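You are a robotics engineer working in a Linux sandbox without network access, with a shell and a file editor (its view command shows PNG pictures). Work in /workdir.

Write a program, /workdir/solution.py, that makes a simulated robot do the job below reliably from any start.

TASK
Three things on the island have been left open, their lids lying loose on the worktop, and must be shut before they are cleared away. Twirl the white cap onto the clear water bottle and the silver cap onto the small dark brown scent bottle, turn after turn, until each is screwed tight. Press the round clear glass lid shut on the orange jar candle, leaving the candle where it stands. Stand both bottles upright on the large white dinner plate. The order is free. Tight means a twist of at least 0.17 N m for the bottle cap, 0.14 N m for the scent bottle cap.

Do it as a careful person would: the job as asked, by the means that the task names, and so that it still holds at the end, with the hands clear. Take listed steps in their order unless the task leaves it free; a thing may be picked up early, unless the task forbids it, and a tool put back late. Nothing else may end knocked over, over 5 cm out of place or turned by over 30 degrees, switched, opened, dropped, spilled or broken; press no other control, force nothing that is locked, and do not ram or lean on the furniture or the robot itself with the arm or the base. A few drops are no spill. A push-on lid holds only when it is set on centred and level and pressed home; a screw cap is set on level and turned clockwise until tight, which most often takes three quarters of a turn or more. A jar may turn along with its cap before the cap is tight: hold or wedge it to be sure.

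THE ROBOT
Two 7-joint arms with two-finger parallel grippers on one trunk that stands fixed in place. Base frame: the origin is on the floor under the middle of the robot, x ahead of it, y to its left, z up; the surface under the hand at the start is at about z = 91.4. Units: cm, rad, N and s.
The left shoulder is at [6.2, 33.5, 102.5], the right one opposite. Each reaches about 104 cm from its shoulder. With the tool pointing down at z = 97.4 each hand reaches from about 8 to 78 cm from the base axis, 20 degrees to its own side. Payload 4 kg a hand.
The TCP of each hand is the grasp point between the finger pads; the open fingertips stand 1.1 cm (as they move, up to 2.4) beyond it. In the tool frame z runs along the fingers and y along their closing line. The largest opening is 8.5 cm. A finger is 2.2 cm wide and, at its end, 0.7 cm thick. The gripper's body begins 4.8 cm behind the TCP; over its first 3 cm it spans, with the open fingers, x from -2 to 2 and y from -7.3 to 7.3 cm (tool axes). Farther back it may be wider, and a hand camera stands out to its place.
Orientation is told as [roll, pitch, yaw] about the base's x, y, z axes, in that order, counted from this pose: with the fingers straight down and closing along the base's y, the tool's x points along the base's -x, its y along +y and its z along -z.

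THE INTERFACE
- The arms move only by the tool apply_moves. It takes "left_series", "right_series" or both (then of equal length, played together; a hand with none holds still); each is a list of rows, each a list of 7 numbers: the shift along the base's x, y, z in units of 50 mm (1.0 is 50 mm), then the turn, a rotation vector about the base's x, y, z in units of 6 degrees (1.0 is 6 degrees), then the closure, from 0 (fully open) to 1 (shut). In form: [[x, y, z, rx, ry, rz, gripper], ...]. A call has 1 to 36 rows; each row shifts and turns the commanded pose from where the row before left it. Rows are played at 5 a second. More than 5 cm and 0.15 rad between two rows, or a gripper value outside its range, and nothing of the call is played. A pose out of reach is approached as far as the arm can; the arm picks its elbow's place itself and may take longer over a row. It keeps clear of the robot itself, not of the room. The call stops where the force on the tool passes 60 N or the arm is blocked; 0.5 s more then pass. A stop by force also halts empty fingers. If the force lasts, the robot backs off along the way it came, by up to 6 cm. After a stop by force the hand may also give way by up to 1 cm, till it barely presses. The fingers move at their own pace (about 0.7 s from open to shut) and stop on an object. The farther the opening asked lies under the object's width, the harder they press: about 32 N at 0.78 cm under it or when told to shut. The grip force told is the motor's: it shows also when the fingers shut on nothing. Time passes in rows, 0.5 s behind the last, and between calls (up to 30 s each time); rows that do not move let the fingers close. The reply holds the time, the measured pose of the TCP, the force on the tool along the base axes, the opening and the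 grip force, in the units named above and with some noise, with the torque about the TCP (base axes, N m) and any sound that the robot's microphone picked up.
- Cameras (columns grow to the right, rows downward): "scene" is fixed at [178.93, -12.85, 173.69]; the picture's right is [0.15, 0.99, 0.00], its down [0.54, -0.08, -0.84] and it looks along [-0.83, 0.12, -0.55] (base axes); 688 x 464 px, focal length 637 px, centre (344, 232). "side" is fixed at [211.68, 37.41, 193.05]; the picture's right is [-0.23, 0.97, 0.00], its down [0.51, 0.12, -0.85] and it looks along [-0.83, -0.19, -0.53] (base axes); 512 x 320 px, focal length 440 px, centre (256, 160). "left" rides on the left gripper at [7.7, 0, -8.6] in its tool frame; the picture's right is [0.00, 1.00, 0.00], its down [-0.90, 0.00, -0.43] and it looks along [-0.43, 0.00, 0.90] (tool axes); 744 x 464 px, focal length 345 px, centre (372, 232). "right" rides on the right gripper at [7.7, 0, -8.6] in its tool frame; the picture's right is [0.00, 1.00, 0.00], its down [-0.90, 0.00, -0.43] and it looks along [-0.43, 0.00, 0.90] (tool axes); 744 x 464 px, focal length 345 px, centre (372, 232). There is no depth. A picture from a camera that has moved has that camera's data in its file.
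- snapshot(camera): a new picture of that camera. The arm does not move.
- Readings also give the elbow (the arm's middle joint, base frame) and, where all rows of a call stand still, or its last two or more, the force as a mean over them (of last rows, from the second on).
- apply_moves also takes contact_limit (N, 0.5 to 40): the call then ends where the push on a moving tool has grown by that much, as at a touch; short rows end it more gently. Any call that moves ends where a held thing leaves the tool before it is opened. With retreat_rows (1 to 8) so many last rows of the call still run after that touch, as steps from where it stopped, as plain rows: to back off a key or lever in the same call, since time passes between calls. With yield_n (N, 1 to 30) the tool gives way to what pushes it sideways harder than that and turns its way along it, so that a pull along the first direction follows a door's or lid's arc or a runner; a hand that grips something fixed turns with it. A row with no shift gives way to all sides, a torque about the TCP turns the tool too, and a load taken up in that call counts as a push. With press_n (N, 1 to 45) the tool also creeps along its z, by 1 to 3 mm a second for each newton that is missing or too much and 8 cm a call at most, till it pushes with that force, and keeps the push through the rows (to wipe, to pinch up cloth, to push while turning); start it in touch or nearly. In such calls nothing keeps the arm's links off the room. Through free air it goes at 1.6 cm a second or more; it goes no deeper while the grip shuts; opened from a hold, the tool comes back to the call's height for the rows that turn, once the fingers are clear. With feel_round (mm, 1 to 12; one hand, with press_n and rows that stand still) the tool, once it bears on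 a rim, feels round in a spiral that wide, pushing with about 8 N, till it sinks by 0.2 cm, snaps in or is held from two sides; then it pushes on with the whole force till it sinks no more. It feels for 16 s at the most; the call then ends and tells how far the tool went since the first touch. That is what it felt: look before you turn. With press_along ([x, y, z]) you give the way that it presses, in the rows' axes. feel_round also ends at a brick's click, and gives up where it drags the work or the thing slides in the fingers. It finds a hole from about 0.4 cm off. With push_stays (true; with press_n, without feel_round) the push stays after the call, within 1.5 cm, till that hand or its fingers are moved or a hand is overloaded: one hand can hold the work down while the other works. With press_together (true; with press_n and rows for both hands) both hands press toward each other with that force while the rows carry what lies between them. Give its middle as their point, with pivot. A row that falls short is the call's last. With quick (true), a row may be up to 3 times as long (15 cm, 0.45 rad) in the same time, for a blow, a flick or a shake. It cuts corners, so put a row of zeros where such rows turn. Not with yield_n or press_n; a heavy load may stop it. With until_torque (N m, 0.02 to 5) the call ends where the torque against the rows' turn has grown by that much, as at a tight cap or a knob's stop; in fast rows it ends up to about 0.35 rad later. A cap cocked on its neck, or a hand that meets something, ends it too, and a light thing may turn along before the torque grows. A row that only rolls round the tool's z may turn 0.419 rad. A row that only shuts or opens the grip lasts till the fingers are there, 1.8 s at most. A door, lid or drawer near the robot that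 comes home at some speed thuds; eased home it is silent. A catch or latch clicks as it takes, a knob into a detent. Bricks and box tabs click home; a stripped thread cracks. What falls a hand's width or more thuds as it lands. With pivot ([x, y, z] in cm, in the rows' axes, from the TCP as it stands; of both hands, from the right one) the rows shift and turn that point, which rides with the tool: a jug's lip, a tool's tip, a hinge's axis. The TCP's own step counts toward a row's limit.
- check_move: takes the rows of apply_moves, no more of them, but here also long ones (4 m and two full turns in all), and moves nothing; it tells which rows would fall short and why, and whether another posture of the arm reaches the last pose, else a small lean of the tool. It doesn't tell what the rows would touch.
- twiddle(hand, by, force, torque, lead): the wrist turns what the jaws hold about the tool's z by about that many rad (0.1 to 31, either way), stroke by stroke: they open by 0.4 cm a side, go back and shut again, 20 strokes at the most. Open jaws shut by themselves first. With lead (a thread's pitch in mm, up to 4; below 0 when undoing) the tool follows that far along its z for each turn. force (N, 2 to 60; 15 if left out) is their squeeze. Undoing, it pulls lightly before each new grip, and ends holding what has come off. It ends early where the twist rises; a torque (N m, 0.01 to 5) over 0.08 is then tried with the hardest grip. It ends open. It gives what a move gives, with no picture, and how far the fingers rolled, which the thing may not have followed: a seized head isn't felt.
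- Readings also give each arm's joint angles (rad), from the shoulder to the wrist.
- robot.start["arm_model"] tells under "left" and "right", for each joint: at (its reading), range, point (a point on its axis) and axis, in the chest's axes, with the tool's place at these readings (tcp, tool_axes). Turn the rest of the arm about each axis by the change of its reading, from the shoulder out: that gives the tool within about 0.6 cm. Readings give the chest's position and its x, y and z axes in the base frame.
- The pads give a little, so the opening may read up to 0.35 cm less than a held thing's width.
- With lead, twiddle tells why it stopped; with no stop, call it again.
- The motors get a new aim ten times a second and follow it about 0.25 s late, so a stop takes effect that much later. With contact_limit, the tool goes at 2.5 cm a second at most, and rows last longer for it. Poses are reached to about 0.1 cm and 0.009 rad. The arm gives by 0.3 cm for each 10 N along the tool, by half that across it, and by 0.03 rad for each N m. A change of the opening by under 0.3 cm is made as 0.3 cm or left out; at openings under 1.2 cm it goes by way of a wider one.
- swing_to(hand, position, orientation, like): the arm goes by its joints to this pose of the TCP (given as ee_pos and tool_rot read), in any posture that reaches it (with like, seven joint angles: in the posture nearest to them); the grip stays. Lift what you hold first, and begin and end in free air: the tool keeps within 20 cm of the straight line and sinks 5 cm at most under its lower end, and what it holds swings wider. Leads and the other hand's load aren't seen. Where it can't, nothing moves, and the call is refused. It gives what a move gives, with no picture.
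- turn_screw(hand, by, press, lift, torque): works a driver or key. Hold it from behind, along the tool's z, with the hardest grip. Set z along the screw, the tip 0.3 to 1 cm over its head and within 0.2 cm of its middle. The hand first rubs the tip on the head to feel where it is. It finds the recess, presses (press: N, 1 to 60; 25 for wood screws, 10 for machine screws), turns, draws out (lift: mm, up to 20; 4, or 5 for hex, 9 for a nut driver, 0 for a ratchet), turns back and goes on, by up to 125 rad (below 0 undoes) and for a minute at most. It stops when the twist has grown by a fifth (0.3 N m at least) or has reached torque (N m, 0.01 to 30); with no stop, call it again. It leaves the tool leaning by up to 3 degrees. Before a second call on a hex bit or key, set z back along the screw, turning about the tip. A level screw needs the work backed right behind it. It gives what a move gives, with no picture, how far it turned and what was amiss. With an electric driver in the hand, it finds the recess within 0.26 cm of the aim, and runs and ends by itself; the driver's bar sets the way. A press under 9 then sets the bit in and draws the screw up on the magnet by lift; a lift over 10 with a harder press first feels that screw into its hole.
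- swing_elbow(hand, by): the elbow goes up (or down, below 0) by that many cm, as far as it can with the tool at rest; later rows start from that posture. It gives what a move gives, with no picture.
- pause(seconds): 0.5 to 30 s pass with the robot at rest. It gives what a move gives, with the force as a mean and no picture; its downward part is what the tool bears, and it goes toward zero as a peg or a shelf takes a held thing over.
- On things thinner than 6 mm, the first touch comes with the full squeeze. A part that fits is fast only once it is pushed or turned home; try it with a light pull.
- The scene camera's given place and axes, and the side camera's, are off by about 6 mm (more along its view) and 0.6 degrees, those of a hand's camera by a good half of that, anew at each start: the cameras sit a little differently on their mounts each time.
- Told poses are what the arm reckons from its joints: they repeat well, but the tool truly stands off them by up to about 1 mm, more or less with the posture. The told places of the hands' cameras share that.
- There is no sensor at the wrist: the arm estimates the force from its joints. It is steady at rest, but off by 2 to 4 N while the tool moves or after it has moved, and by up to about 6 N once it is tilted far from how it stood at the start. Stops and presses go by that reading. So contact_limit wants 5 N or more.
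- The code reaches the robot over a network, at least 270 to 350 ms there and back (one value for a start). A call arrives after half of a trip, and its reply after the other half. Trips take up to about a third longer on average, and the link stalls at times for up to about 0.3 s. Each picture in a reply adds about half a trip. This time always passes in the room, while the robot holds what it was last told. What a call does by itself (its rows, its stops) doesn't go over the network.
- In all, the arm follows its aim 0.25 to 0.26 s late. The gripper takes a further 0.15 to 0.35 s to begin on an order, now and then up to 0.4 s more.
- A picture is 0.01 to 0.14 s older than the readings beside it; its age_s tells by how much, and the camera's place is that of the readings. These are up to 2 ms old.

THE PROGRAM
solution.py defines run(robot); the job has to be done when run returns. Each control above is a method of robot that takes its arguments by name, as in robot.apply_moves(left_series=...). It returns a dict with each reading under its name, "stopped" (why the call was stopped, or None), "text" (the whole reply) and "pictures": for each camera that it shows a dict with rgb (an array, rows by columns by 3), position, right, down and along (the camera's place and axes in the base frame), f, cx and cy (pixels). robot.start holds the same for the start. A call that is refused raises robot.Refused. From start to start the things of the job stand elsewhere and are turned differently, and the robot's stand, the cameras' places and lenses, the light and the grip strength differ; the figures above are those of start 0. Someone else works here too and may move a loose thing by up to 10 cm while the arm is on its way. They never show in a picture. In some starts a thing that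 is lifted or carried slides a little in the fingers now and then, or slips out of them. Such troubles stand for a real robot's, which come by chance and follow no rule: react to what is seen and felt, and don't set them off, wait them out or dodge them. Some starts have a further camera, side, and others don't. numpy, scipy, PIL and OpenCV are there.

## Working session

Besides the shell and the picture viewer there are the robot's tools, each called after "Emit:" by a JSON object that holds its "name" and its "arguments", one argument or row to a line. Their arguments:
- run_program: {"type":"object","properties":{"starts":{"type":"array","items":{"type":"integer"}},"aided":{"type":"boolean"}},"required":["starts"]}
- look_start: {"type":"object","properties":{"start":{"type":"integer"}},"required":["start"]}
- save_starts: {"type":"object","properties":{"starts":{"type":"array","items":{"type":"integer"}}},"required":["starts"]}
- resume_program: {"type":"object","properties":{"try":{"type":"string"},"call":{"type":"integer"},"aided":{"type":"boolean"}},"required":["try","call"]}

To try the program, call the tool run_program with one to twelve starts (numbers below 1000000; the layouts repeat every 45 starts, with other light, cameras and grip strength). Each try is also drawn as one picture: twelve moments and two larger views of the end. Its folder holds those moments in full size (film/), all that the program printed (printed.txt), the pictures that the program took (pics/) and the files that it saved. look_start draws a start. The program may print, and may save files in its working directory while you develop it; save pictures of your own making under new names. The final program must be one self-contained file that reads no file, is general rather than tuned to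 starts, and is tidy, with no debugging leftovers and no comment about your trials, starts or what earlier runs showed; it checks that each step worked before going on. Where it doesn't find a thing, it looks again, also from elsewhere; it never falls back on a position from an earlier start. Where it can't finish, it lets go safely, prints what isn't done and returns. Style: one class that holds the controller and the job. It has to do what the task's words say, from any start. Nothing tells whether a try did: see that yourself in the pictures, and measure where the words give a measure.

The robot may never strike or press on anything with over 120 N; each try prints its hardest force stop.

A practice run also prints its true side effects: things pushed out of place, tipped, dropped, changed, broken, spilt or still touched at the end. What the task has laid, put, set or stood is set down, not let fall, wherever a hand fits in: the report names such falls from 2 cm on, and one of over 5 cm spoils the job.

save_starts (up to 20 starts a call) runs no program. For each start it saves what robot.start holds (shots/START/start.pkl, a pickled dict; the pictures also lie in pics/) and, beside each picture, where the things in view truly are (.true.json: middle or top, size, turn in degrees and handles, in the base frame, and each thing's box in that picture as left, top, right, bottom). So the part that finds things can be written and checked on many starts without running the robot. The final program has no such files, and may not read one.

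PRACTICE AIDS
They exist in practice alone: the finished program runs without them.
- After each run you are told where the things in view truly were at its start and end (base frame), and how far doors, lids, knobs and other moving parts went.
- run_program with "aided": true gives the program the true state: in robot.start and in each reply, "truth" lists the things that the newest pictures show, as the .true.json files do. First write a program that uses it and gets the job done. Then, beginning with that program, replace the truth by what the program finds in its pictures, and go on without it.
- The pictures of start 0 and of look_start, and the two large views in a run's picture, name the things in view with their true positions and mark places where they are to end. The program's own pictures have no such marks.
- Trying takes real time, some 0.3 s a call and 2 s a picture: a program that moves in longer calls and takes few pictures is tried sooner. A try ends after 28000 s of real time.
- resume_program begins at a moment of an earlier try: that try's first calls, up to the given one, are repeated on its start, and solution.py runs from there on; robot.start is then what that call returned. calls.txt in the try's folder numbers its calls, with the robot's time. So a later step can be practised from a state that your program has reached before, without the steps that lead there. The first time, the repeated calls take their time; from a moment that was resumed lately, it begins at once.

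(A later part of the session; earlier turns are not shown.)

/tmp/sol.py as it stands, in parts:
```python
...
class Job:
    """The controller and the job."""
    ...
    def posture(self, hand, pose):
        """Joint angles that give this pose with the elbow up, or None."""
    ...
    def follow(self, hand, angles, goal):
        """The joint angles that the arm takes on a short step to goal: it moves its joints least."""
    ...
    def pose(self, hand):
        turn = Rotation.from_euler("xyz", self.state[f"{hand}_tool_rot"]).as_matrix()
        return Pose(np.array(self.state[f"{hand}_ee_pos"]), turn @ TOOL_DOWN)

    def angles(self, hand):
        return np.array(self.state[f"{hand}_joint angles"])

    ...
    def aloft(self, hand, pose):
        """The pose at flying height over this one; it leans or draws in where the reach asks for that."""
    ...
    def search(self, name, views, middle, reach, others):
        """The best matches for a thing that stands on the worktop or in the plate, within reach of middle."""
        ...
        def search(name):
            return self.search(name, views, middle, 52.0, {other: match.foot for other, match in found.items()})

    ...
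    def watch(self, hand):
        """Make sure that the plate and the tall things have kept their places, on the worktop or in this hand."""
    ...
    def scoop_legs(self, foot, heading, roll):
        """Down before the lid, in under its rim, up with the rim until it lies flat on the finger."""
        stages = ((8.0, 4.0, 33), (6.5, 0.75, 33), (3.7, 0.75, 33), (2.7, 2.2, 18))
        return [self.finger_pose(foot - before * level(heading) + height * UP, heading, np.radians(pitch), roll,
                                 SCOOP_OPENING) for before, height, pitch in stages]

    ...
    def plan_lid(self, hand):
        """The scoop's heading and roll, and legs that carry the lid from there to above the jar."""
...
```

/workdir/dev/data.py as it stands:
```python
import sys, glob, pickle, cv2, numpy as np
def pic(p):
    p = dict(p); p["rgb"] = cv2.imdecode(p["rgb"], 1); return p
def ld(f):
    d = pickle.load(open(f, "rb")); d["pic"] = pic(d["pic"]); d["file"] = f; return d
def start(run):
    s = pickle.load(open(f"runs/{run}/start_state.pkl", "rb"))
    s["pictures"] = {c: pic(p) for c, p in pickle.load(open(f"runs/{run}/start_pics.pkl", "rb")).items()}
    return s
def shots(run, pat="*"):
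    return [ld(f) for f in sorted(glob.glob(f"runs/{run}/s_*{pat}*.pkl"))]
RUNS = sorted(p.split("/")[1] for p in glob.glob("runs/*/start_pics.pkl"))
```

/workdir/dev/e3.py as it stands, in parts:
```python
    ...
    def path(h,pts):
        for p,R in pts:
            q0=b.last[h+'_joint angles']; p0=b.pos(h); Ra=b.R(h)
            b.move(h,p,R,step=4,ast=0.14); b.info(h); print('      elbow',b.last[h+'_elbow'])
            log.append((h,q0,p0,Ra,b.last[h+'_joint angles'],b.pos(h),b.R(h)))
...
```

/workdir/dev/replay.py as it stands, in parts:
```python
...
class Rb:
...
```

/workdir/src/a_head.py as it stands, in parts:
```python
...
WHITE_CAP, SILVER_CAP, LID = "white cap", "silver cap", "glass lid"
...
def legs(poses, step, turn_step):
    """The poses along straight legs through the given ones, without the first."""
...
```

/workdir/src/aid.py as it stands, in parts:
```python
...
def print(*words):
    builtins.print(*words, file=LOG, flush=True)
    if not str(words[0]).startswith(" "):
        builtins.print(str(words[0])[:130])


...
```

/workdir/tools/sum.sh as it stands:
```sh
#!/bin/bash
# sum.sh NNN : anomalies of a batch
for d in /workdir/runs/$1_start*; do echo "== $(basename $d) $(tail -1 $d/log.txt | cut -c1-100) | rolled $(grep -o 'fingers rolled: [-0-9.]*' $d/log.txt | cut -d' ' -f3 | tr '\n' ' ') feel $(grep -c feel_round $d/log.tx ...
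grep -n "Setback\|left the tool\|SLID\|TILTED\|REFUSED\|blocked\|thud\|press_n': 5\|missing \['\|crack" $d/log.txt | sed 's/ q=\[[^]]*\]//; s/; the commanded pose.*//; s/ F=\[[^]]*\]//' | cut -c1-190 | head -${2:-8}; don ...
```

Emit:
{"name": "run_program", "arguments": {
  "starts": [89,90,91,92,93,94,95,96,97,98,99,100],
  "aided": true
}}

```text
start 89: the program ran to its end; ended at 409 s after 167 calls; force stops 0; side effects: none; picture: runs/025_start89/film.png
truly, at the start (base frame, cm): room scent bottle middle [50.7, 14.4, 97.6], turned 90.0 degrees; jar candle middle [80.0, -5.2, 97.1], turned -124.0 degrees; dinner plate middle [81.8, 25.7, 92.6], turned 176.0 degrees; water bottle middle [44.7, -2.4, 100.5], turned -109.0 degrees; scent bottle cap middle [34.2, 20.0, 92.2], turned -90.0 degrees; bottle cap middle [34.2, -20.0, 92.0], turned -90.0 degrees
truly, at the end (base frame, cm): room scent bottle middle [78.1, 25.0, 98.2], turned 38.0 degrees; jar candle middle [80.0, -5.2, 97.1], turned -124.0 degrees; dinner plate middle [81.8, 25.7, 92.6], turned 176.0 degrees; water bottle middle [85.5, 23.8, 101.2], turned 5.0 degrees; candle lid middle [80.0, -5.2, 102.8], turned -79.0 degrees
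truly, parts that move: spray button slides from 0 (shut) to 3 (open) mm: -0 at the start, -0 to -0 on the way, -0 at the end; spray head slides from 0 (shut) to 70 (open) mm: -0 at the start, -0 to -0 on the way, -0 at the end
The job is done.

start 90: the program ran to its end; ended at 500 s after 196 calls; force stops 0; side effects: none; picture: runs/025_start90/film.png
truly, at the start (base frame, cm): room scent bottle middle [67.2, 14.8, 97.6], turned -81.0 degrees; jar candle middle [67.3, -15.9, 97.1], turned 164.0 degrees; dinner plate middle [94.8, 24.8, 92.6], turned -100.0 degrees; water bottle middle [70.4, -1.1, 100.5], turned 117.0 degrees; bottle cap middle [61.8, -30.0, 92.0], turned -90.0 degrees; scent bottle cap middle [61.8, 10.0, 92.2], turned -90.0 degrees
truly, at the end (base frame, cm): room scent bottle middle [91.3, 23.6, 98.2], turned -7.0 degrees; jar candle middle [67.3, -15.9, 97.1], turned 164.0 degrees; dinner plate middle [94.8, 24.8, 92.6], turned -100.0 degrees; water bottle middle [99.1, 24.3, 101.2], turned 122.0 degrees; candle lid middle [67.3, -15.9, 102.8], turned -93.0 degrees
truly, parts that move: spray button slides from 0 (shut) to 3 (open) mm: -0 at the start, -0 to -0 on the way, -0 at the end; spray head slides from 0 (shut) to 70 (open) mm: -0 at the start, -0 to -0 on the way, -0 at the end
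The job is done.

start 91: the program ran to its end; ended at 500 s after 193 calls; force stops 0; side effects: none; picture: runs/025_start91/film.png
truly, at the start (base frame, cm): room scent bottle middle [28.1, 23.3, 97.6], turned 45.0 degrees; jar candle middle [44.6, 6.9, 97.1], turned 172.0 degrees; dinner plate middle [67.0, 17.5, 92.6], turned -4.0 degrees; water bottle middle [38.6, -21.1, 100.5], turned 159.0 degrees; scent bottle cap middle [24.6, 15.0, 92.2], turned -90.0 degrees; bottle cap middle [24.6, -25.0, 92.0], turned -90.0 degrees
truly, at the end (base frame, cm): room scent bottle middle [63.0, 17.9, 98.2], turned 168.0 degrees; jar candle middle [44.6, 6.9, 97.1], turned 172.0 degrees; dinner plate middle [67.0, 17.5, 92.6], turned -4.0 degrees; water bottle middle [70.9, 15.3, 101.2], turned 175.0 degrees; bottle cap middle [70.9, 15.3, 110.0], turned -24.0 degrees; scent bottle cap middle [63.0, 17.9, 103.9], turned -167.0 degrees; candle lid middle [44.6, 6.9, 102.8], turned -22.0 degrees
truly, parts that move: spray button slides from 0 (shut) to 3 (open) mm: -0 at the start, -0 to -0 on the way, -0 at the end; spray head slides from 0 (shut) to 70 (open) mm: -0 at the start, -0 to -0 on the way, -0 at the end
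The job is done.

start 92: the program ran to its end; ended at 518 s after 195 calls; force stops 0; side effects: none; picture: runs/025_start92/film.png
truly, at the start (base frame, cm): room scent bottle middle [48.3, 20.2, 97.6], turned -73.0 degrees; jar candle middle [58.9, -20.8, 97.1], turned -75.0 degrees; dinner plate middle [74.8, 3.9, 92.6], turned -166.0 degrees; water bottle middle [44.6, -24.2, 100.5], turned 163.0 degrees; scent bottle cap middle [32.2, 15.0, 92.2], turned -90.0 degrees; bottle cap middle [32.2, -25.0, 92.0], turned -90.0 degrees
truly, at the end (base frame, cm): room scent bottle middle [72.1, 6.2, 98.2], turned 159.0 degrees; jar candle middle [58.9, -20.8, 97.1], turned -75.0 degrees; dinner plate middle [74.8, 3.9, 92.6], turned -166.0 degrees; water bottle middle [78.2, 1.3, 101.2], turned -137.0 degrees; bottle cap middle [78.2, 1.3, 110.0], turned -166.0 degrees; candle lid middle [58.9, -20.8, 102.8], turned -83.0 degrees; scent bottle cap middle [72.1, 6.2, 103.9], turned -63.0 degrees
truly, parts that move: spray button slides from 0 (shut) to 3 (open) mm: -0 at the start, -0 to -0 on the way, -0 at the end; spray head slides from 0 (shut) to 70 (open) mm: -0 at the start, -0 to -0 on the way, -0 at the end; right base unit door turns from 0 (shut) to 108 (open) degrees: 0 at the start, 0 to 0 on the way, 0 at the end
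Setback: the scent bottle has slid too far down in the fingers.
The job is done.

start 93: the program ran to its end; ended at 420 s after 174 calls; force stops 0; side effects: none; picture: runs/025_start93/film.png
truly, at the start (base frame, cm): room scent bottle middle [67.0, -6.4, 97.6], turned 4.0 degrees; jar candle middle [57.8, -25.8, 97.1], turned 136.0 degrees; dinner plate middle [71.1, 28.8, 92.6], turned -154.0 degrees; water bottle middle [45.0, -18.1, 100.5], turned -88.0 degrees; scent bottle cap middle [39.5, 15.0, 92.2], turned -90.0 degrees; bottle cap middle [39.5, -25.0, 92.0], turned -90.0 degrees
truly, at the end (base frame, cm): room scent bottle middle [67.3, 28.5, 98.2], turned 27.0 degrees; jar candle middle [57.8, -25.8, 97.1], turned 136.0 degrees; dinner plate middle [71.1, 28.8, 92.6], turned -154.0 degrees; water bottle middle [75.0, 27.3, 101.2], turned -52.0 degrees; candle lid middle [57.8, -25.8, 102.8], turned -72.0 degrees
truly, parts that move: spray button slides from 0 (shut) to 3 (open) mm: -0 at the start, -0 to -0 on the way, -0 at the end; spray head slides from 0 (shut) to 70 (open) mm: -0 at the start, -0 to -0 on the way, -0 at the end
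The job is done.

start 94: the program ran to its end; ended at 369 s after 147 calls; force stops 0; side effects: none; picture: runs/025_start94/film.png
truly, at the start (base frame, cm): room scent bottle middle [40.5, 11.1, 97.6], turned -109.0 degrees; jar candle middle [94.7, -14.0, 97.1], turned -10.0 degrees; dinner plate middle [79.0, 12.9, 92.6], turned -110.0 degrees; water bottle middle [45.1, -8.6, 100.5], turned -107.0 degrees; scent bottle cap middle [48.1, 20.0, 92.2], turned -90.0 degrees; bottle cap middle [48.1, -20.0, 92.0], turned -90.0 degrees
truly, at the end (base frame, cm): room scent bottle middle [75.4, 13.2, 98.2], turned -147.0 degrees; jar candle middle [94.7, -14.0, 97.1], turned -10.0 degrees; dinner plate middle [79.0, 12.9, 92.6], turned -110.0 degrees; water bottle middle [82.9, 10.7, 101.2], turned -23.0 degrees; bottle cap middle [82.9, 10.7, 110.0], turned 120.0 degrees; scent bottle cap middle [75.4, 13.2, 103.9], turned -54.0 degrees; candle lid middle [94.7, -14.0, 102.8], turned -89.0 degrees; paper towel middle [93.7, -35.7, 107.1], its own corners [[100.0, -35.9, 93.9], [86.5, -33.8, 93.3], [95.5, -44.1, 116.3], [99.8, -35.8, 121.4]], 20% lying open
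truly, parts that move: spray button slides from 0 (shut) to 3 (open) mm: -0 at the start, -0 to -0 on the way, -0 at the end; spray head slides from 0 (shut) to 70 (open) mm: -0 at the start, -0 to -0 on the way, -0 at the end; tap spout turns from 0 (shut) to 90 (open) degrees: -31.3 at the start, -31.3 to -31.3 on the way, -31.3 at the end
The job is done.

start 95: the program ran to its end; ended at 429 s after 177 calls; force stops 0; side effects: none; picture: runs/025_start95/film.png
truly, at the start (base frame, cm): room scent bottle middle [40.0, 5.9, 97.6], turned -139.0 degrees; jar candle middle [78.3, -4.9, 97.1], turned 128.0 degrees; dinner plate middle [68.1, 31.9, 92.6], turned 83.0 degrees; water bottle middle [52.1, -9.6, 100.5], turned 48.0 degrees; scent bottle cap middle [47.0, 12.9, 92.2], turned -90.0 degrees; bottle cap middle [47.0, -27.1, 92.0], turned -90.0 degrees
truly, at the end (base frame, cm): room scent bottle middle [64.3, 31.4, 98.2], turned -133.0 degrees; jar candle middle [78.3, -4.9, 97.1], turned 128.0 degrees; dinner plate middle [68.1, 31.9, 92.6], turned 83.0 degrees; water bottle middle [72.8, 30.8, 101.2], turned 64.0 degrees; candle lid middle [78.3, -4.9, 102.7], turned -78.0 degrees
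truly, parts that move: spray head slides from 0 (shut) to 70 (open) mm: -0 at the start, -0 to -0 on the way, -0 at the end
The job is done.

start 96: the program ran to its end; ended at 490 s after 194 calls; force stops 0; side effects: none; picture: runs/025_start96/film.png
truly, at the start (base frame, cm): room scent bottle middle [54.9, 20.1, 97.6], turned -124.0 degrees; jar candle middle [64.9, -22.3, 97.1], turned 163.0 degrees; dinner plate middle [96.4, 23.6, 92.6], turned 173.0 degrees; water bottle middle [49.5, -10.1, 100.5], turned 29.0 degrees; bottle cap middle [47.2, -25.0, 92.0], turned -90.0 degrees
truly, at the end (base frame, cm): room scent bottle middle [92.6, 23.2, 98.2], turned 174.0 degrees; jar candle middle [64.9, -22.3, 97.1], turned 163.0 degrees; dinner plate middle [96.4, 23.6, 92.6], turned 173.0 degrees; water bottle middle [100.9, 22.1, 101.2], turned 64.0 degrees; candle lid middle [64.9, -22.3, 102.7], turned -101.0 degrees
truly, parts that move: spray head slides from 0 (shut) to 70 (open) mm: -0 at the start, -0 to -0 on the way, -0 at the end; spray button slides from 0 (shut) to 3 (open) mm: -0 at the start, -0 to -0 on the way, -0 at the end
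The job is done.

start 97: the program ran to its end; ended at 423 s after 163 calls; force stops 0; side effects: none; picture: runs/025_start97/film.png
truly, at the start (base frame, cm): room scent bottle middle [39.3, 25.7, 97.6], turned -119.0 degrees; jar candle middle [61.3, -8.5, 97.1], turned 39.0 degrees; dinner plate middle [72.0, 22.0, 92.6], turned 149.0 degrees; water bottle middle [52.3, -31.8, 100.5], turned -103.0 degrees; bottle cap middle [34.3, -25.0, 92.0], turned -90.0 degrees; scent bottle cap middle [34.3, 15.0, 92.2], turned -90.0 degrees
truly, at the end (base frame, cm): room scent bottle middle [68.2, 22.0, 98.2], turned 115.0 degrees; jar candle middle [61.3, -8.5, 97.1], turned 39.0 degrees; dinner plate middle [72.0, 22.0, 92.6], turned 149.0 degrees; water bottle middle [75.7, 19.9, 101.2], turned -18.0 degrees; candle lid middle [61.3, -8.5, 102.8], turned -102.0 degrees; bottle cap middle [75.7, 19.9, 110.0], turned -9.0 degrees; scent bottle cap middle [68.2, 22.0, 103.9], turned 87.0 degrees
truly, parts that move: spray head slides from 0 (shut) to 70 (open) mm: -0 at the start, -0 to -0 on the way, -0 at the end; spray button slides from 0 (shut) to 3 (open) mm: -0 at the start, -0 to -0 on the way, -0 at the end; left base unit door turns from 0 (shut) to 108 (open) degrees: 0 at the start, 0 to 0 on the way, 0 at the end
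The job is done.

start 98: the program ran to its end; ended at 557 s after 213 calls; force stops 0; side effects: none; picture: runs/025_start98/film.png
truly, at the start (base frame, cm): room scent bottle middle [38.9, -13.0, 97.6], turned -70.0 degrees; jar candle middle [54.5, -6.8, 97.1], turned 171.0 degrees; dinner plate middle [84.9, 24.2, 92.6], turned -87.0 degrees; water bottle middle [56.8, -38.4, 100.5], turned -10.0 degrees; scent bottle cap middle [36.8, 10.0, 92.2], turned -90.0 degrees; bottle cap middle [36.8, -30.0, 92.0], turned -90.0 degrees
truly, at the end (base frame, cm): room scent bottle middle [87.9, 22.8, 98.2], turned -8.0 degrees; jar candle middle [54.5, -6.8, 97.1], turned 171.0 degrees; dinner plate middle [84.9, 24.2, 92.6], turned -87.0 degrees; water bottle middle [80.4, 24.2, 101.2], turned 34.0 degrees; candle lid middle [54.5, -6.8, 102.8], turned -32.0 degrees; bottle cap middle [80.4, 24.2, 110.0], turned 134.0 degrees
truly, parts that move: spray button slides from 0 (shut) to 3 (open) mm: -0 at the start, -0 to -0 on the way, -0 at the end; spray head slides from 0 (shut) to 70 (open) mm: -0 at the start, -0 to -0 on the way, -0 at the end
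The job is done.

start 99: the program ran to its end; ended at 597 s after 233 calls; force stops 0; side effects: none; picture: runs/025_start99/film.png
truly, at the start (base frame, cm): room scent bottle middle [49.9, 0.7, 97.6], turned -135.0 degrees; jar candle middle [58.5, -15.4, 97.1], turned -58.0 degrees; dinner plate middle [81.7, 25.5, 92.6], turned 138.0 degrees; water bottle middle [48.7, -30.8, 100.5], turned 69.0 degrees; bottle cap middle [43.6, -20.0, 92.0], turned -90.0 degrees; scent bottle cap middle [43.6, 20.0, 92.2], turned -90.0 degrees
truly, at the end (base frame, cm): room scent bottle middle [77.8, 25.1, 98.2], turned -93.0 degrees; jar candle middle [58.7, -15.2, 97.1], turned -57.0 degrees; dinner plate middle [81.7, 25.5, 92.6], turned 138.0 degrees; water bottle middle [85.7, 23.8, 101.2], turned 174.0 degrees; candle lid middle [58.7, -15.3, 102.8], turned -95.0 degrees
truly, parts that move: spray head slides from 0 (shut) to 70 (open) mm: -0 at the start, -0 to -0 on the way, -0 at the end; spray button slides from 0 (shut) to 3 (open) mm: -0 at the start, -0 to -0 on the way, -0 at the end
Setback: the right hand did not arrive: stopped in row 8 (right hand): the held thing left the tool; the commanded pose is now the
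Setback: the right hand did not arrive: stopped in row 8 (right hand): the arm was blocked (upper arm on something outside); the c
The job is done.

start 100: the program ran to its end; ended at 511 s after 212 calls; force stops 0; side effects: none; picture: runs/025_start100/film.png
truly, at the start (base frame, cm): room scent bottle middle [47.1, 23.7, 97.6], turned 174.0 degrees; jar candle middle [101.6, -3.0, 97.1], turned 87.0 degrees; dinner plate middle [96.1, 19.8, 92.6], turned -88.0 degrees; water bottle middle [75.2, 9.4, 100.5], turned 99.0 degrees; scent bottle cap middle [55.7, 20.0, 92.2], turned -90.0 degrees; bottle cap middle [55.7, -20.0, 92.0], turned -90.0 degrees
truly, at the end (base frame, cm): room scent bottle middle [92.8, 19.6, 98.2], turned 76.0 degrees; jar candle middle [101.6, -3.0, 97.1], turned 87.0 degrees; dinner plate middle [96.1, 19.8, 92.6], turned -88.0 degrees; water bottle middle [100.1, 17.8, 101.2], turned 69.0 degrees; paper towel middle [93.7, -35.7, 107.1], its own corners [[100.0, -35.9, 93.9], [86.5, -33.8, 93.3], [95.5, -44.1, 116.3], [99.8, -35.8, 121.4]], 20% lying open; candle lid middle [101.6, -3.0, 102.7], turned -85.0 degrees
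truly, parts that move: spray button slides from 0 (shut) to 3 (open) mm: -0 at the start, -0 to -0 on the way, -0 at the end; spray head slides from 0 (shut) to 70 (open) mm: -0 at the start, -0 to -0 on the way, -0 at the end; tap spout turns from 0 (shut) to 90 (open) degrees: -31.3 at the start, -31.3 to -31.3 on the way, -31.3 at the end
The job is done.
```

```bash
cd /workdir; tools/sum.sh 025; for d in runs/025_*; do echo -n "$(basename $d): "; awk '/try_neck\/lower/{n++} /cap_bottle\/twirl/{printf "%d ", n; n=0}' $d/log.txt; echo; done; grep -n -B22 -A16 "was blocked" runs/025_start99/log.txt | cut -c1-260 | head -70
```

```text
== 025_start100 The job is done. | rolled 4.468 4.346  feel 0 surveys 2
== 025_start89 The job is done. | rolled 4.381 4.625  feel 0 surveys 2
== 025_start90 The job is done. | rolled 4.363 4.608  feel 0 surveys 2
== 025_start91 The job is done. | rolled 7.33 4.363  feel 0 surveys 2
57:   SLID scent bottle 2.86
58:   SLID scent bottle 2.86
== 025_start92 The job is done. | rolled 4.363 4.346  feel 0 surveys 3
99:   SLID scent bottle 3.87
100:   SLID scent bottle 3.87
102:Setback: the scent bottle has slid too far down in the fingers.
== 025_start93 The job is done. | rolled 4.381 4.555  feel 0 surveys 2
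== 025_start94 The job is done. | rolled 4.363 4.346  feel 0 surveys 2
== 025_start95 The job is done. | rolled 4.485 4.346  feel 0 surveys 2
== 025_start96 The job is done. | rolled 4.363 7.051  feel 0 surveys 2
61:   SLID scent bottle 0.75
62:   SLID scent bottle 0.75
== 025_start97 The job is done. | rolled 4.538 4.363  feel 0 surveys 2
== 025_start98 The job is done. | rolled 4.712 4.538  feel 0 surveys 2
== 025_start99 The job is done. | rolled 4.363 4.433  feel 0 surveys 4
107:  #116 t=324 deliver/carry r  p=[50.63, 3.99, 103.72] w=6.10 gf=1 stopped in row 8 (right hand): the held thing left the tool
108:Setback: the right hand did not arrive: stopped in row 8 (right hand): the held thing left the tool
155:  #166 t=452 set_lid_on/carry r  p=[71.36, -23.55, 100.15] w=1.04 gf=38 the right upper arm leant on something, up to 68 N; hardest press of base, trunk or arm so far: 66 N; stops so far
156:  #167 t=453 set_lid_on/lay_lid_back r  p=[71.35, -23.48, 99.44] w=1.04 gf=38 the right upper arm leant on something, up to 46 N; hardest press of base, trunk or arm so far: 66 N; stops 
159:Setback: the right hand did not arrive: stopped in row 8 (right hand): the arm was blocked (upper arm on something outside)
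025_start100: 6 1 
025_start89: 1 2 
025_start90: 1 1 
025_start91: 1 19 
025_start92: 1 5 
025_start93: 3 1 
025_start94: 3 1 
025_start95: 11 1 
025_start96: 3 12 
025_start97: 3 4 
025_start98: 8 4 
025_start99: 1 4 
133-   slide scent bottle 0.00 err [0.13, -0.02, -0.03]
134-  #142 t=404 deliver/carry l  p=[77.87, 25.16, 103.67] w=7.18 gf=39 F=[2.0, -1.3, -7.9] q=[0.2, 0.6, 0.2, 1.9, 0.1, -0.8, -0.1]  (9s)
135-   slide scent bottle 0.10 err [0.3, -0.05, 0.01]
136-  #145 t=411 touch_down/lower l {'contact_limit': 6.0} p=[77.93, 25.04, 97.84] w=7.18 gf=39 F=[2.6, -0.2, -4.1] q=[0.2, 0.8, 0.2, 2.0, 0.0, -1.0, -0.1] stopped in row 20 (left hand): touch (12s)
137-  #146 t=413 let_go/set_jaws l  p=[77.82, 25.01, 97.7] w=8.47 gf=0 F=[2.0, 0.5, -4.8] q=[0.2, 0.8, 0.2, 2.0, 0.0, -1.0, -0.1]  (4s)
138-  #147 t=415 deliver/let_go l  p=[69.87, 25.88, 99.21] w=8.47 gf=0 F=[2.9, -0.2, -4.9] q=[0.2, 0.7, 0.2, 2.2, 0.0, -1.1, -0.1]  (3s)
139-   saw scent bottle [78.1, 24.9, 91.8] s=0.76 err=[0.3, -0.24, -0.16] yaw err -5
140-  #149 t=418 deliver/rise l  p=[69.87, 25.85, 124.48] w=8.47 gf=0 F=[2.0, -0.6, -5.9] q=[0.2, 0.1, 0.1, 1.9, 0.1, -0.3, -0.1]  (3s)
141-  #150 t=425 fly/swing l  p=[29.13, 60.57, 128.33] w=8.47 gf=0 F=[2.7, 0.5, -2.1] q=[-0.3, -0.0, 0.5, 1.1, 0.0, 1.8, -0.0]  (7s)
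142-  #151 t=428 fly/swing r  p=[53.31, -17.32, 121.39] w=8.51 gf=0 F=[0.0, 0.4, 0.2] q=[-0.1, 0.0, -0.4, 1.5, 0.0, 1.0, -0.0]  (4s)
143-   saw jar candle [58.6, -15.5, 91.4] s=1.24 err=[0.05, -0.1, 0.0]
144-  #153 t=430 inspect/fly r  p=[69.43, -21.06, 121.41] w=8.51 gf=0 F=[-1.3, 0.3, -0.2] q=[0.0, 0.4, -0.3, 1.0, 0.2, 1.2, -0.1]  (2s)
145-   saw glass lid [75.1, -20.1, 91.4] s=1.07 err=[0.1, -0.1, 0.0]
146-  #155 t=434 scoop_lid/fly r  p=[68.3, -26.19, 124.42] w=8.51 gf=0 F=[-1.2, 0.8, -0.1] q=[-0.5, 0.3, -0.4, 1.3, -0.7, 0.9, -0.4]  (3s)
147-  #156 t=436 scoop_lid/set_jaws r  p=[68.28, -26.17, 124.39] w=3.15 gf=0 F=[-1.6, 0.2, 0.0] q=[-0.5, 0.3, -0.4, 1.3, -0.7, 0.9, -0.4]  (3s)
148-  #159 t=439 set_lid_on/scoop_lid r  p=[68.14, -25.98, 98.01] w=3.15 gf=0 F=[-0.9, 0.9, 0.8] q=[-0.7, 0.7, -0.8, 1.8, -1.2, 0.3, 0.5]  (2s)
149-   saw glass lid [75.2, -19.9, 91.4] s=1.09 err=[0.2, 0.1, 0.0]
150-  #161 t=441 set_lid_on/scoop_lid r  p=[69.45, -24.8, 95.03] w=3.15 gf=0 F=[-0.1, 1.0, 0.6] q=[-0.7, 0.8, -0.9, 1.8, -1.3, 0.2, 0.6]  (2s)
151-  #162 t=442 scoop_lid/settle r  p=[69.48, -24.99, 94.72] w=3.15 gf=0 F=[0.3, 1.7, 0.9] q=[-0.7, 0.8, -0.8, 1.8, -1.3, 0.2, 0.6]  (1s)
152-  #163 t=443 scoop_lid/settle r  p=[69.34, -24.82, 94.75] w=3.15 gf=0 F=[-0.9, 1.2, 2.3] q=[-0.7, 0.8, -0.9, 1.8, -1.3, 0.2, 0.6]  (1s)
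153-  #164 t=448 set_lid_on/scoop_lid r  p=[71.92, -22.77, 95.9] w=3.15 gf=0 F=[-2.8, 1.1, 0.6] q=[-0.9, 1.4, -1.5, 1.8, -0.9, -0.3, 0.8]  (6s)
154-  #165 t=449 scoop_lid/set_jaws r  p=[71.91, -22.75, 95.86] w=1.04 gf=38 F=[-2.9, 0.6, 0.7] q=[-0.9, 1.4, -1.5, 1.8, -0.9, -0.3, 0.8]  (3s)
155:  #166 t=452 set_lid_on/carry r  p=[71.36, -23.55, 100.15] w=1.04 gf=38 F=[-1.0, 0.6, 10.3] q=[-1.0, 1.7, -1.7, 1.9, -0.6, -0.3, 0.8] the right upper arm leant on something, up to 68 N; hardest press of base, trunk or arm so far: 66 N; stops so far: 1; sto
156:  #167 t=453 set_lid_on/lay_lid_back r  p=[71.35, -23.48, 99.44] w=1.04 gf=38 F=[-1.9, 2.0, 2.9] q=[-1.0, 1.7, -1.6, 1.9, -0.6, -0.3, 0.8] the right upper arm leant on something, up to 46 N; hardest press of base, trunk or arm so far: 66 N; stops so far: 2
157-  #168 t=456 lay_lid_back/set_jaws r  p=[71.42, -23.62, 99.54] w=3.15 gf=0 F=[-3.2, 0.5, 1.6] q=[-1.0, 1.7, -1.6, 1.9, -0.6, -0.3, 0.8] the right upper arm leant on something, up to 29 N; hardest press of base, trunk or arm so far: 66 N; stops so far: 2 (4
158-  #169 t=463 set_lid_on/lay_lid_back r  p=[68.29, -25.78, 97.61] w=3.15 gf=0 F=[-0.8, 1.9, -0.6] q=[-0.7, 0.7, -0.7, 1.8, -1.2, 0.3, 0.5] hardest press of base, trunk or arm so far: 66 N; stops so far: 2 (11s)
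159:Setback: the right hand did not arrive: stopped in row 8 (right hand): the arm was blocked (upper arm on something outside); the commanded pose is now the measured one.
160-  #170 t=465 _run_code/clear_hands r  p=[66.38, -27.41, 99.21] w=3.15 gf=0 F=[0.7, 1.1, 1.5] q=[-0.8, 0.6, -0.7, 1.9, -1.2, 0.4, 0.4] hardest press of base, trunk or arm so far: 66 N; stops so far: 2 (3s)
161-  #171 t=467 clear_hands/rise r  p=[66.37, -27.47, 124.47] w=3.15 gf=0 F=[0.5, 0.7, 0.7] q=[-0.6, 0.3, -0.4, 1.3, -0.7, 1.0, -0.4] hardest press of base, trunk or arm so far: 66 N; stops so far: 2 (3s)
162-  #172 t=470 park/fly r  p=[29.03, -60.53, 128.36] w=3.15 gf=0 F=[-0.5, 0.9, 0.2] q=[-0.9, -0.0, -0.0, 1.1, -0.0, 1.8, 0.0] hardest press of base, trunk or arm so far: 66 N; stops so far: 2 (3s)
163-  #173 t=473 survey/fly l  p=[41.95, 18.13, 134.06] w=8.47 gf=0 F=[0.2, -0.6, -2.3] q=[0.2, -0.0, -0.3, 1.0, 0.1, 1.7, -0.2] hardest press of base, trunk or arm so far: 66 N; stops so far: 2 (4s)
164-  #175 t=476 survey/fly l  p=[68.09, 11.96, 131.02] w=8.47 gf=0 F=[1.1, -1.3, -2.7] q=[0.2, 0.4, -0.2, 0.9, 0.2, 1.2, -0.2] hardest press of base, trunk or arm so far: 66 N; stops so far: 2 (2s)
165-  #177 t=481 fly/swing l  p=[29.21, 60.62, 128.38] w=8.47 gf=0 F=[1.4, 0.4, -2.1] q=[-0.7, -0.0, 0.2, 1.1, 0.0, 1.8, 0.0] hardest press of base, trunk or arm so far: 66 N; stops so far: 2 (5s)
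166-  #178 t=486 fly/swing r  p=[41.97, -17.9, 134.01] w=3.15 gf=0 F=[-0.8, 1.9, 0.0] q=[0.4, -0.0, -0.1, 1.0, 0.1, 1.7, -0.2] hardest press of base, trunk or arm so far: 66 N; stops so far: 2 (5s)
167-  #179 t=488 survey/set_jaws r  p=[41.93, -18.01, 134.01] w=8.47 gf=0 F=[-0.2, 1.3, -0.8] q=[0.4, -0.0, -0.1, 1.1, 0.1, 1.7, -0.2] hardest press of base, trunk or arm so far: 66 N; stops so far: 2 (2s)
168-  #181 t=491 survey/fly r  p=[67.88, -12.0, 131.16] w=8.47 gf=0 F=[0.4, -0.6, -1.6] q=[0.4, 0.3, 0.0, 0.9, 0.1, 1.1, -0.1] hardest press of base, trunk or arm so far: 66 N; stops so far: 2 (3s)
169-   mounts {'left': [-0.59, 0.3, 0.48, 0.41, 0.17, -0.21], 'right': [0.06, 0.26, -0.55, 0.14, -0.26, 0.51], 'scene': [0.08, -0.14, -0.09, -0.06, -0.04, -0.07]}
170-   found dinner plate [81.6, 25.3, 91.4] s=0.99 err=[-0.05, -0.2, 0.0]
171-   found jar candle [58.5, -15.6, 91.4] s=1.13 err=[0.0, -0.15, 0.0]
172-   found scent bottle [77.8, 24.9, 92.0] s=1.26 err=[-0.05, -0.15, 0.0] yaw err 1
173-   found water bottle [85.6, 23.6, 92.0] s=1.22 err=[-0.05, -0.25, 0.0]
174-   found glass lid [75.6, -20.2, 91.4] s=1.15 err=[0.0, -0.1, 0.0]
175-   missing [] 10s
```

View /workdir/runs/025_start99/film.png

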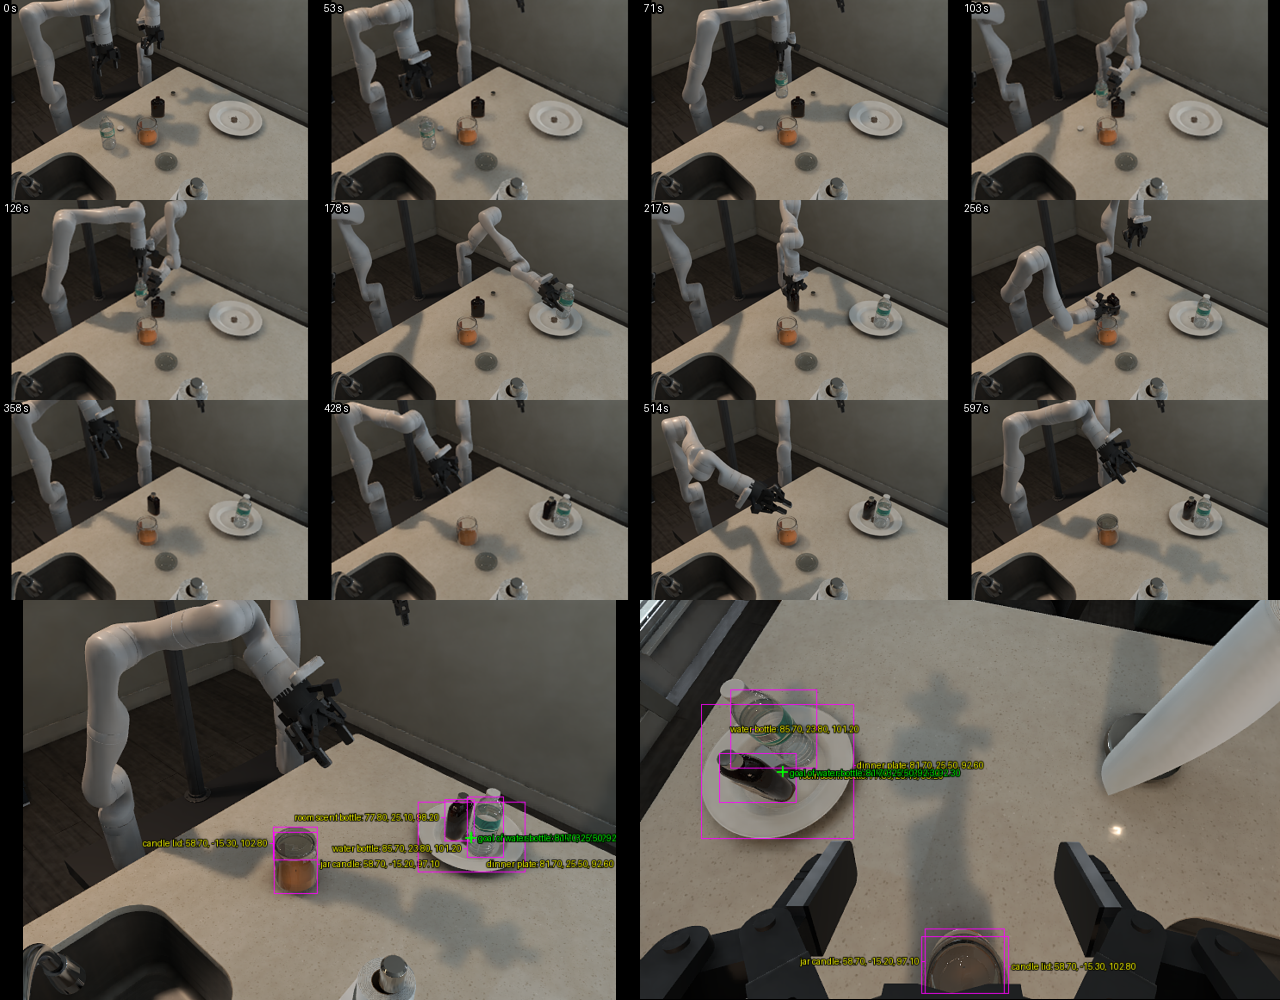

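```bash
cd /workdir; grep -l "leant\|was blocked" runs/0*/log.txt; cat > dev/elbow.py <<'E'
import glob,re,numpy as np
rows=[]
for log in sorted(glob.glob('runs/0*/log.txt')):
    if int(log[5:8])<16: continue
    for l in open(log):
        m=re.search(r'#(\d+) t=\d+ (\S+) ([lr]) .*q=(\[.*?\])',l)
        if m:
            q=eval(m.group(4)); rows.append((102.5+42*np.cos(q[1]),log[5:-8],m.group(1),m.group(2),q))
rows.sort(); seen=set()
for r in rows[:400]:
    if r[1] not in seen: print("%.0f"%r[0],*r[1:]); seen.add(r[1])
E
python dev/elbow.py | head -40
cat > /tmp/dbg3.py <<'E'
import sys; sys.path.insert(0, "dev"); sys.path.insert(0, "/tmp")
from replay import *
run="025_start99"; d=ld(glob.glob(f"runs/{run}/s_160*")[0]); first=start(run)
j=Job(Rb(first)); j.state=dict(first,**d["state"]); j.mount,j.place,j.yaw,j.shut=d["mount"],d["place"],d["yaw"],d["shut"]
places=ld(sorted(glob.glob(f"runs/{run}/s_*watch.pkl"))[0])["place"]
j.area = Delaunay([p[:2] for p in (*places.values(), first["left_ee_pos"], first["right_ee_pos"])])
h,roll,way=j.plan_lid("right"); print(np.degrees(h),roll, j.angles("right"))
for q,poses in ((j.angles("right"),[j.pose("right")]),(None,[j.aloft("right",j.scoop_legs(j.place[LID],h,roll)[0]),j.scoop_legs(j.place[LID],h,roll)[0]])):
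    q=j.posture("right",poses[0]) if q is None else q
    for step,ts in ((0.4,0.03),(4.0,0.24)):
        a=q
        print("step",step)
        P=[*poses,*j.scoop_legs(j.place[LID],h,roll)[1:],*way]
        for A,B in zip(P,P[1:]):
            for p in legs([A,B],step,ts):
                a,pts=j.follow("right",a,p)
                if a is None: break
            if a is None: break
            print(B.p.round(1),a.round(1),pts[3].round())
E
python /tmp/dbg3.py
```

```text
runs/025_start99/log.txt
97 025_start99 166 set_lid_on/carry [-1.0, 1.7, -1.7, 1.9, -0.6, -0.3, 0.8]
114 016_start32 59 touch_down/lower [0.4, 1.3, 0.2, 0.6, -1.6, -0.4, 1.2]
114 021_start68 65 touch_down/lower [-0.3, 1.3, -0.8, 1.0, 0.9, -0.2, -0.1]
114 024_start77 66 deliver/carry [0.3, 1.3, -0.2, 0.5, -1.5, -0.5, 1.6]
114 025_start96 157 set_lid_on/carry [-0.9, 1.3, -1.0, 1.4, -1.2, 0.7, 0.9]
118 016_start30 70 cap_bottle/take [0.3, 1.2, -0.1, 1.0, -1.4, 1.4, 2.1]
118 016_start37 40 touch_down/lower [-0.0, 1.2, -0.4, 0.9, 1.2, -0.4, -0.7]
118 019_start30 74 cap_bottle/take [0.2, 1.2, -0.0, 0.9, -1.3, 1.6, 2.1]
118 019_start44 66 touch_down/lower [0.5, 1.2, 0.2, 0.8, -1.8, -1.2, 1.2]
118 019_start64 61 touch_down/lower [0.2, 1.2, 0.2, 0.9, 0.2, -0.3, -0.3]
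118 020_start70 91 cap_bottle/carry [0.2, 1.2, -2.1, 1.4, 1.3, 2.0, 3.1]
118 023_start70 78 cap_bottle/take [0.3, 1.2, -0.3, 0.9, -1.1, 1.3, 2.0]
118 024_start82 47 touch_down/lower [-0.1, 1.2, -0.4, 0.9, 1.3, -0.3, -0.8]
118 025_start89 67 touch_down/lower [0.5, 1.2, 0.2, 0.9, -1.8, -1.2, 1.2]
118 025_start93 138 set_lid_on/carry [1.1, 1.2, 1.0, 1.5, 1.2, 0.7, -0.9]
122 016_start26 100 let_go/set_jaws [0.8, 1.1, 0.6, 1.1, -2.9, 0.5, 2.5]
122 019_start43 133 set_lid_on/carry [-0.7, 1.1, -0.5, 1.6, -1.5, 1.1, 1.1]
122 019_start60 110 cap_bottle/take [0.0, 1.1, 0.0, 1.0, -1.2, 1.8, 2.2]
122 019_start63 81 touch_down/lower [0.7, 1.1, 0.1, 1.1, 0.0, -0.4, -0.1]
122 019_start65 102 touch_down/lower [0.8, 1.1, 0.2, 1.0, 0.1, -0.4, -0.2]
122 020_start68 52 touch_down/lower [-0.6, 1.1, -2.2, 1.7, 1.0, 1.9, 3.0]
122 020_start71 148 touch_down/lower [0.8, 1.1, 0.6, 1.1, -2.9, 0.4, 2.4]
122 020_start73 52 cap_bottle/take [0.2, 1.1, -0.3, 1.2, -1.2, 1.2, 2.2]
122 020_start75 74 cap_bottle/take [0.1, 1.1, -0.1, 1.1, -1.3, 1.5, 2.2]
122 021_start70 16 cap_bottle/take [0.3, 1.1, -0.4, 1.2, -1.3, 0.9, 2.2]
122 024_start81 121 touch_down/lower [0.7, 1.1, 0.2, 1.1, 0.1, -0.4, -0.3]
122 024_start88 147 set_lid_on/carry [-0.6, 1.1, -0.5, 1.6, -1.5, 1.1, 1.1]
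122 025_start100 180 set_lid_on/settle [0.3, 1.1, 0.0, 1.1, 0.0, -0.6, -1.6]
122 025_start90 60 touch_down/lower [0.1, 1.1, 0.0, 1.1, 0.0, -0.4, -0.0]
122 025_start91 138 touch_down/lower [1.3, 1.1, 0.5, 1.1, -2.0, -1.0, 1.1]
125 016_start27 113 touch_down/lower [1.2, 1.0, 0.7, 1.5, -0.6, -0.5, -0.2]
125 016_start29 59 touch_down/lower [0.3, 1.0, 0.3, 1.4, 0.1, -0.6, -0.3]
125 016_start31 102 touch_down/lower [0.8, 1.0, 0.1, 1.4, 0.0, -0.6, -0.1]
125 016_start38 59 touch_down/lower [0.3, 1.0, 0.3, 1.2, -0.9, -0.5, 0.5]
125 019_start61 16 cap_bottle/take [0.6, 1.0, -0.1, 1.3, 1.3, -0.9, -0.8]
125 020_start66 73 touch_down/lower [0.2, 1.0, 0.1, 1.2, 0.1, -0.5, -0.2]
125 020_start67 55 move/take [0.3, 1.0, -0.2, 1.4, -1.2, 1.4, 2.3]
125 020_start69 47 touch_down/lower [0.3, 1.0, 0.3, 1.3, 0.1, -0.5, -0.3]
125 020_start72 188 set_lid_on/settle [0.1, 1.0, -0.4, 1.5, -0.0, -0.8, -1.2]
125 020_start74 60 touch_down/lower [0.3, 1.0, 0.3, 1.3, 0.1, -0.6, -0.3]
40.56655409574841 1.5707963267948966 [-0.74   0.714 -0.787  1.826 -1.215  0.304  0.501]
step 0.4
[ 69.3 -25.   94.8] [-0.7  0.8 -0.9  1.8 -1.3  0.2  0.6] [ 28. -54. 131.]
[ 71.4 -23.2  94.8] [-0.7  0.8 -0.8  1.8 -1.3  0.2  0.6] [ 30. -53. 131.]
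[ 71.7 -23.   95.9] [-0.9  1.5 -1.5  1.8 -0.9 -0.3  0.8] [ 30. -67. 108.]
[ 71.2 -23.5  99.7] [-1.   1.8 -1.7  1.9 -0.6 -0.3  0.8] [ 28. -67.  93.]
[ 71.2 -23.5 106.8] [-1.   1.7 -1.8  1.9 -0.7 -0.3  0.8] [ 29. -68. 100.]
[ 62.6 -22.  106.8] [-1.1  1.7 -1.8  2.1 -0.7 -0.4  0.7] [ 26. -70.  98.]
[ 54.1 -20.5 106.8] [-1.1  1.7 -1.8  2.3 -0.7 -0.4  0.7] [ 22. -72.  98.]
[ 54.1 -20.5 106.8] [-1.1  1.7 -1.8  2.3 -0.7 -0.4  0.7] [ 22. -72.  98.]
step 4.0
[ 69.3 -25.   94.8] [-0.7  0.8 -0.9  1.8 -1.3  0.2  0.6] [ 28. -54. 131.]
[ 71.4 -23.2  94.8] [-0.7  0.8 -0.8  1.8 -1.3  0.2  0.6] [ 30. -53. 131.]
[ 71.7 -23.   95.9] [-0.9  1.4 -1.5  1.8 -0.9 -0.3  0.7] [ 30. -67. 109.]
[ 71.2 -23.5  99.7] [-1.   1.8 -1.7  1.9 -0.6 -0.3  0.8] [ 28. -68.  94.]
[ 71.2 -23.5 106.8] [-1.   1.6 -1.7  1.9 -0.7 -0.3  0.7] [ 29. -68. 101.]
[ 62.6 -22.  106.8] [-1.1  1.7 -1.8  2.1 -0.7 -0.3  0.7] [ 25. -70. 100.]
[ 54.1 -20.5 106.8] [-1.1  1.7 -1.8  2.3 -0.7 -0.4  0.6] [ 22. -72.  99.]
[ 54.1 -20.5 106.8] [-1.1  1.7 -1.8  2.3 -0.7 -0.4  0.6] [ 22. -72.  99.]
step 0.4
[ 68.2 -26.   98. ] [-0.4  0.6 -0.2  1.8 -1.5  0.7  0.6] [ 27. -41. 138.]
[ 69.3 -25.   94.8] [-0.3  0.7 -0.2  1.8 -1.6  0.6  0.8] [ 30. -42. 136.]
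[ 71.4 -23.2  94.8] [-0.3  0.7 -0.2  1.8 -1.6  0.6  0.7] [ 31. -41. 135.]
[ 71.7 -23.   95.9] [-0.4  0.8 -0.2  1.9 -2.   0.8  1.2] [ 33. -44. 132.]
[ 71.2 -23.5  99.7] [-0.5  0.9 -0.3  1.9 -2.1  1.2  1.4] [ 35. -48. 128.]
[ 71.2 -23.5 106.8] [-0.5  0.8 -0.3  1.9 -2.1  1.1  1.3] [ 31. -47. 133.]
[ 62.6 -22.  106.8] [-0.5  0.7 -0.3  2.1 -2.   1.2  1.3] [ 28. -47. 135.]
[ 54.1 -20.5 106.8] [-0.6  0.6 -0.3  2.3 -1.9  1.3  1.4] [ 25. -47. 137.]
[ 54.1 -20.5 106.8] [-0.6  0.6 -0.3  2.3 -1.9  1.3  1.4] [ 25. -47. 137.]
step 4.0
[ 68.2 -26.   98. ] [-0.4  0.6 -0.2  1.8 -1.5  0.6  0.6] [ 27. -42. 138.]
[ 69.3 -25.   94.8] [-0.3  0.7 -0.2  1.8 -1.6  0.6  0.8] [ 30. -42. 136.]
[ 71.4 -23.2  94.8] [-0.3  0.7 -0.2  1.8 -1.6  0.6  0.7] [ 31. -41. 135.]
[ 71.7 -23.   95.9] [-0.4  0.8 -0.3  1.9 -2.   0.8  1.2] [ 33. -45. 132.]
[ 71.2 -23.5  99.7] [-0.5  0.9 -0.4  1.9 -2.1  1.2  1.4] [ 35. -49. 128.]
[ 71.2 -23.5 106.8] [-0.5  0.8 -0.4  1.9 -2.1  1.1  1.3] [ 31. -48. 133.]
[ 62.6 -22.  106.8] [-0.6  0.7 -0.4  2.1 -2.   1.2  1.4] [ 28. -48. 135.]
[ 54.1 -20.5 106.8] [-0.7  0.6 -0.4  2.3 -1.9  1.3  1.5] [ 25. -48. 137.]
[ 54.1 -20.5 106.8] [-0.7  0.6 -0.4  2.3 -1.9  1.3  1.5] [ 25. -48. 137.]
```

```bash
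cd /workdir; cat > /tmp/sw.py <<'E'
import glob,re,numpy as np,collections
for kind in ("fly/swing","/fly "):
    Q=[]
    for log in sorted(glob.glob('runs/02[45]*/log.txt')):
        L=[l for l in open(log) if l.startswith('  #')]
        for a,b in zip(L,L[1:]):
            if kind in a and re.search(r'take|scoop_lid|press_lid',b) and 'fly' not in b:
                Q.append(eval(re.search(r'q=(\[.*?\])',a).group(1)))
    Q=np.array(Q); print(kind,len(Q))
    for lo,hi in ((-1,-0.15),(-0.15,0.15),(0.15,0.35),(0.35,2)):
        s=Q[(Q[:,1]>lo)&(Q[:,1]<=hi)]; print("  q2",lo,hi,sorted(collections.Counter(np.abs(s[:,2]).round(1).tolist()).items()))
E
python /tmp/sw.py; grep -h -B1 -A3 "swing_elbow" runs/*/log.txt runs/*/printed.txt 2>/dev/null | head
```

```text
fly/swing 120
  q2 -1 -0.15 [(0.0, 2)]
  q2 -0.15 0.15 [(0.0, 16), (0.1, 17), (0.2, 3), (0.4, 1), (0.5, 1)]
  q2 0.15 0.35 [(0.0, 31), (0.1, 5)]
  q2 0.35 2 [(0.0, 41), (0.1, 3)]
/fly  68
  q2 -1 -0.15 []
  q2 -0.15 0.15 [(0.0, 4), (0.1, 15), (0.2, 7), (0.3, 6), (0.4, 6)]
  q2 0.15 0.35 [(0.0, 2), (0.1, 1), (0.2, 3), (0.3, 7), (0.4, 4)]
  q2 0.35 2 [(0.1, 3), (0.2, 4), (0.3, 3), (0.4, 3)]
```

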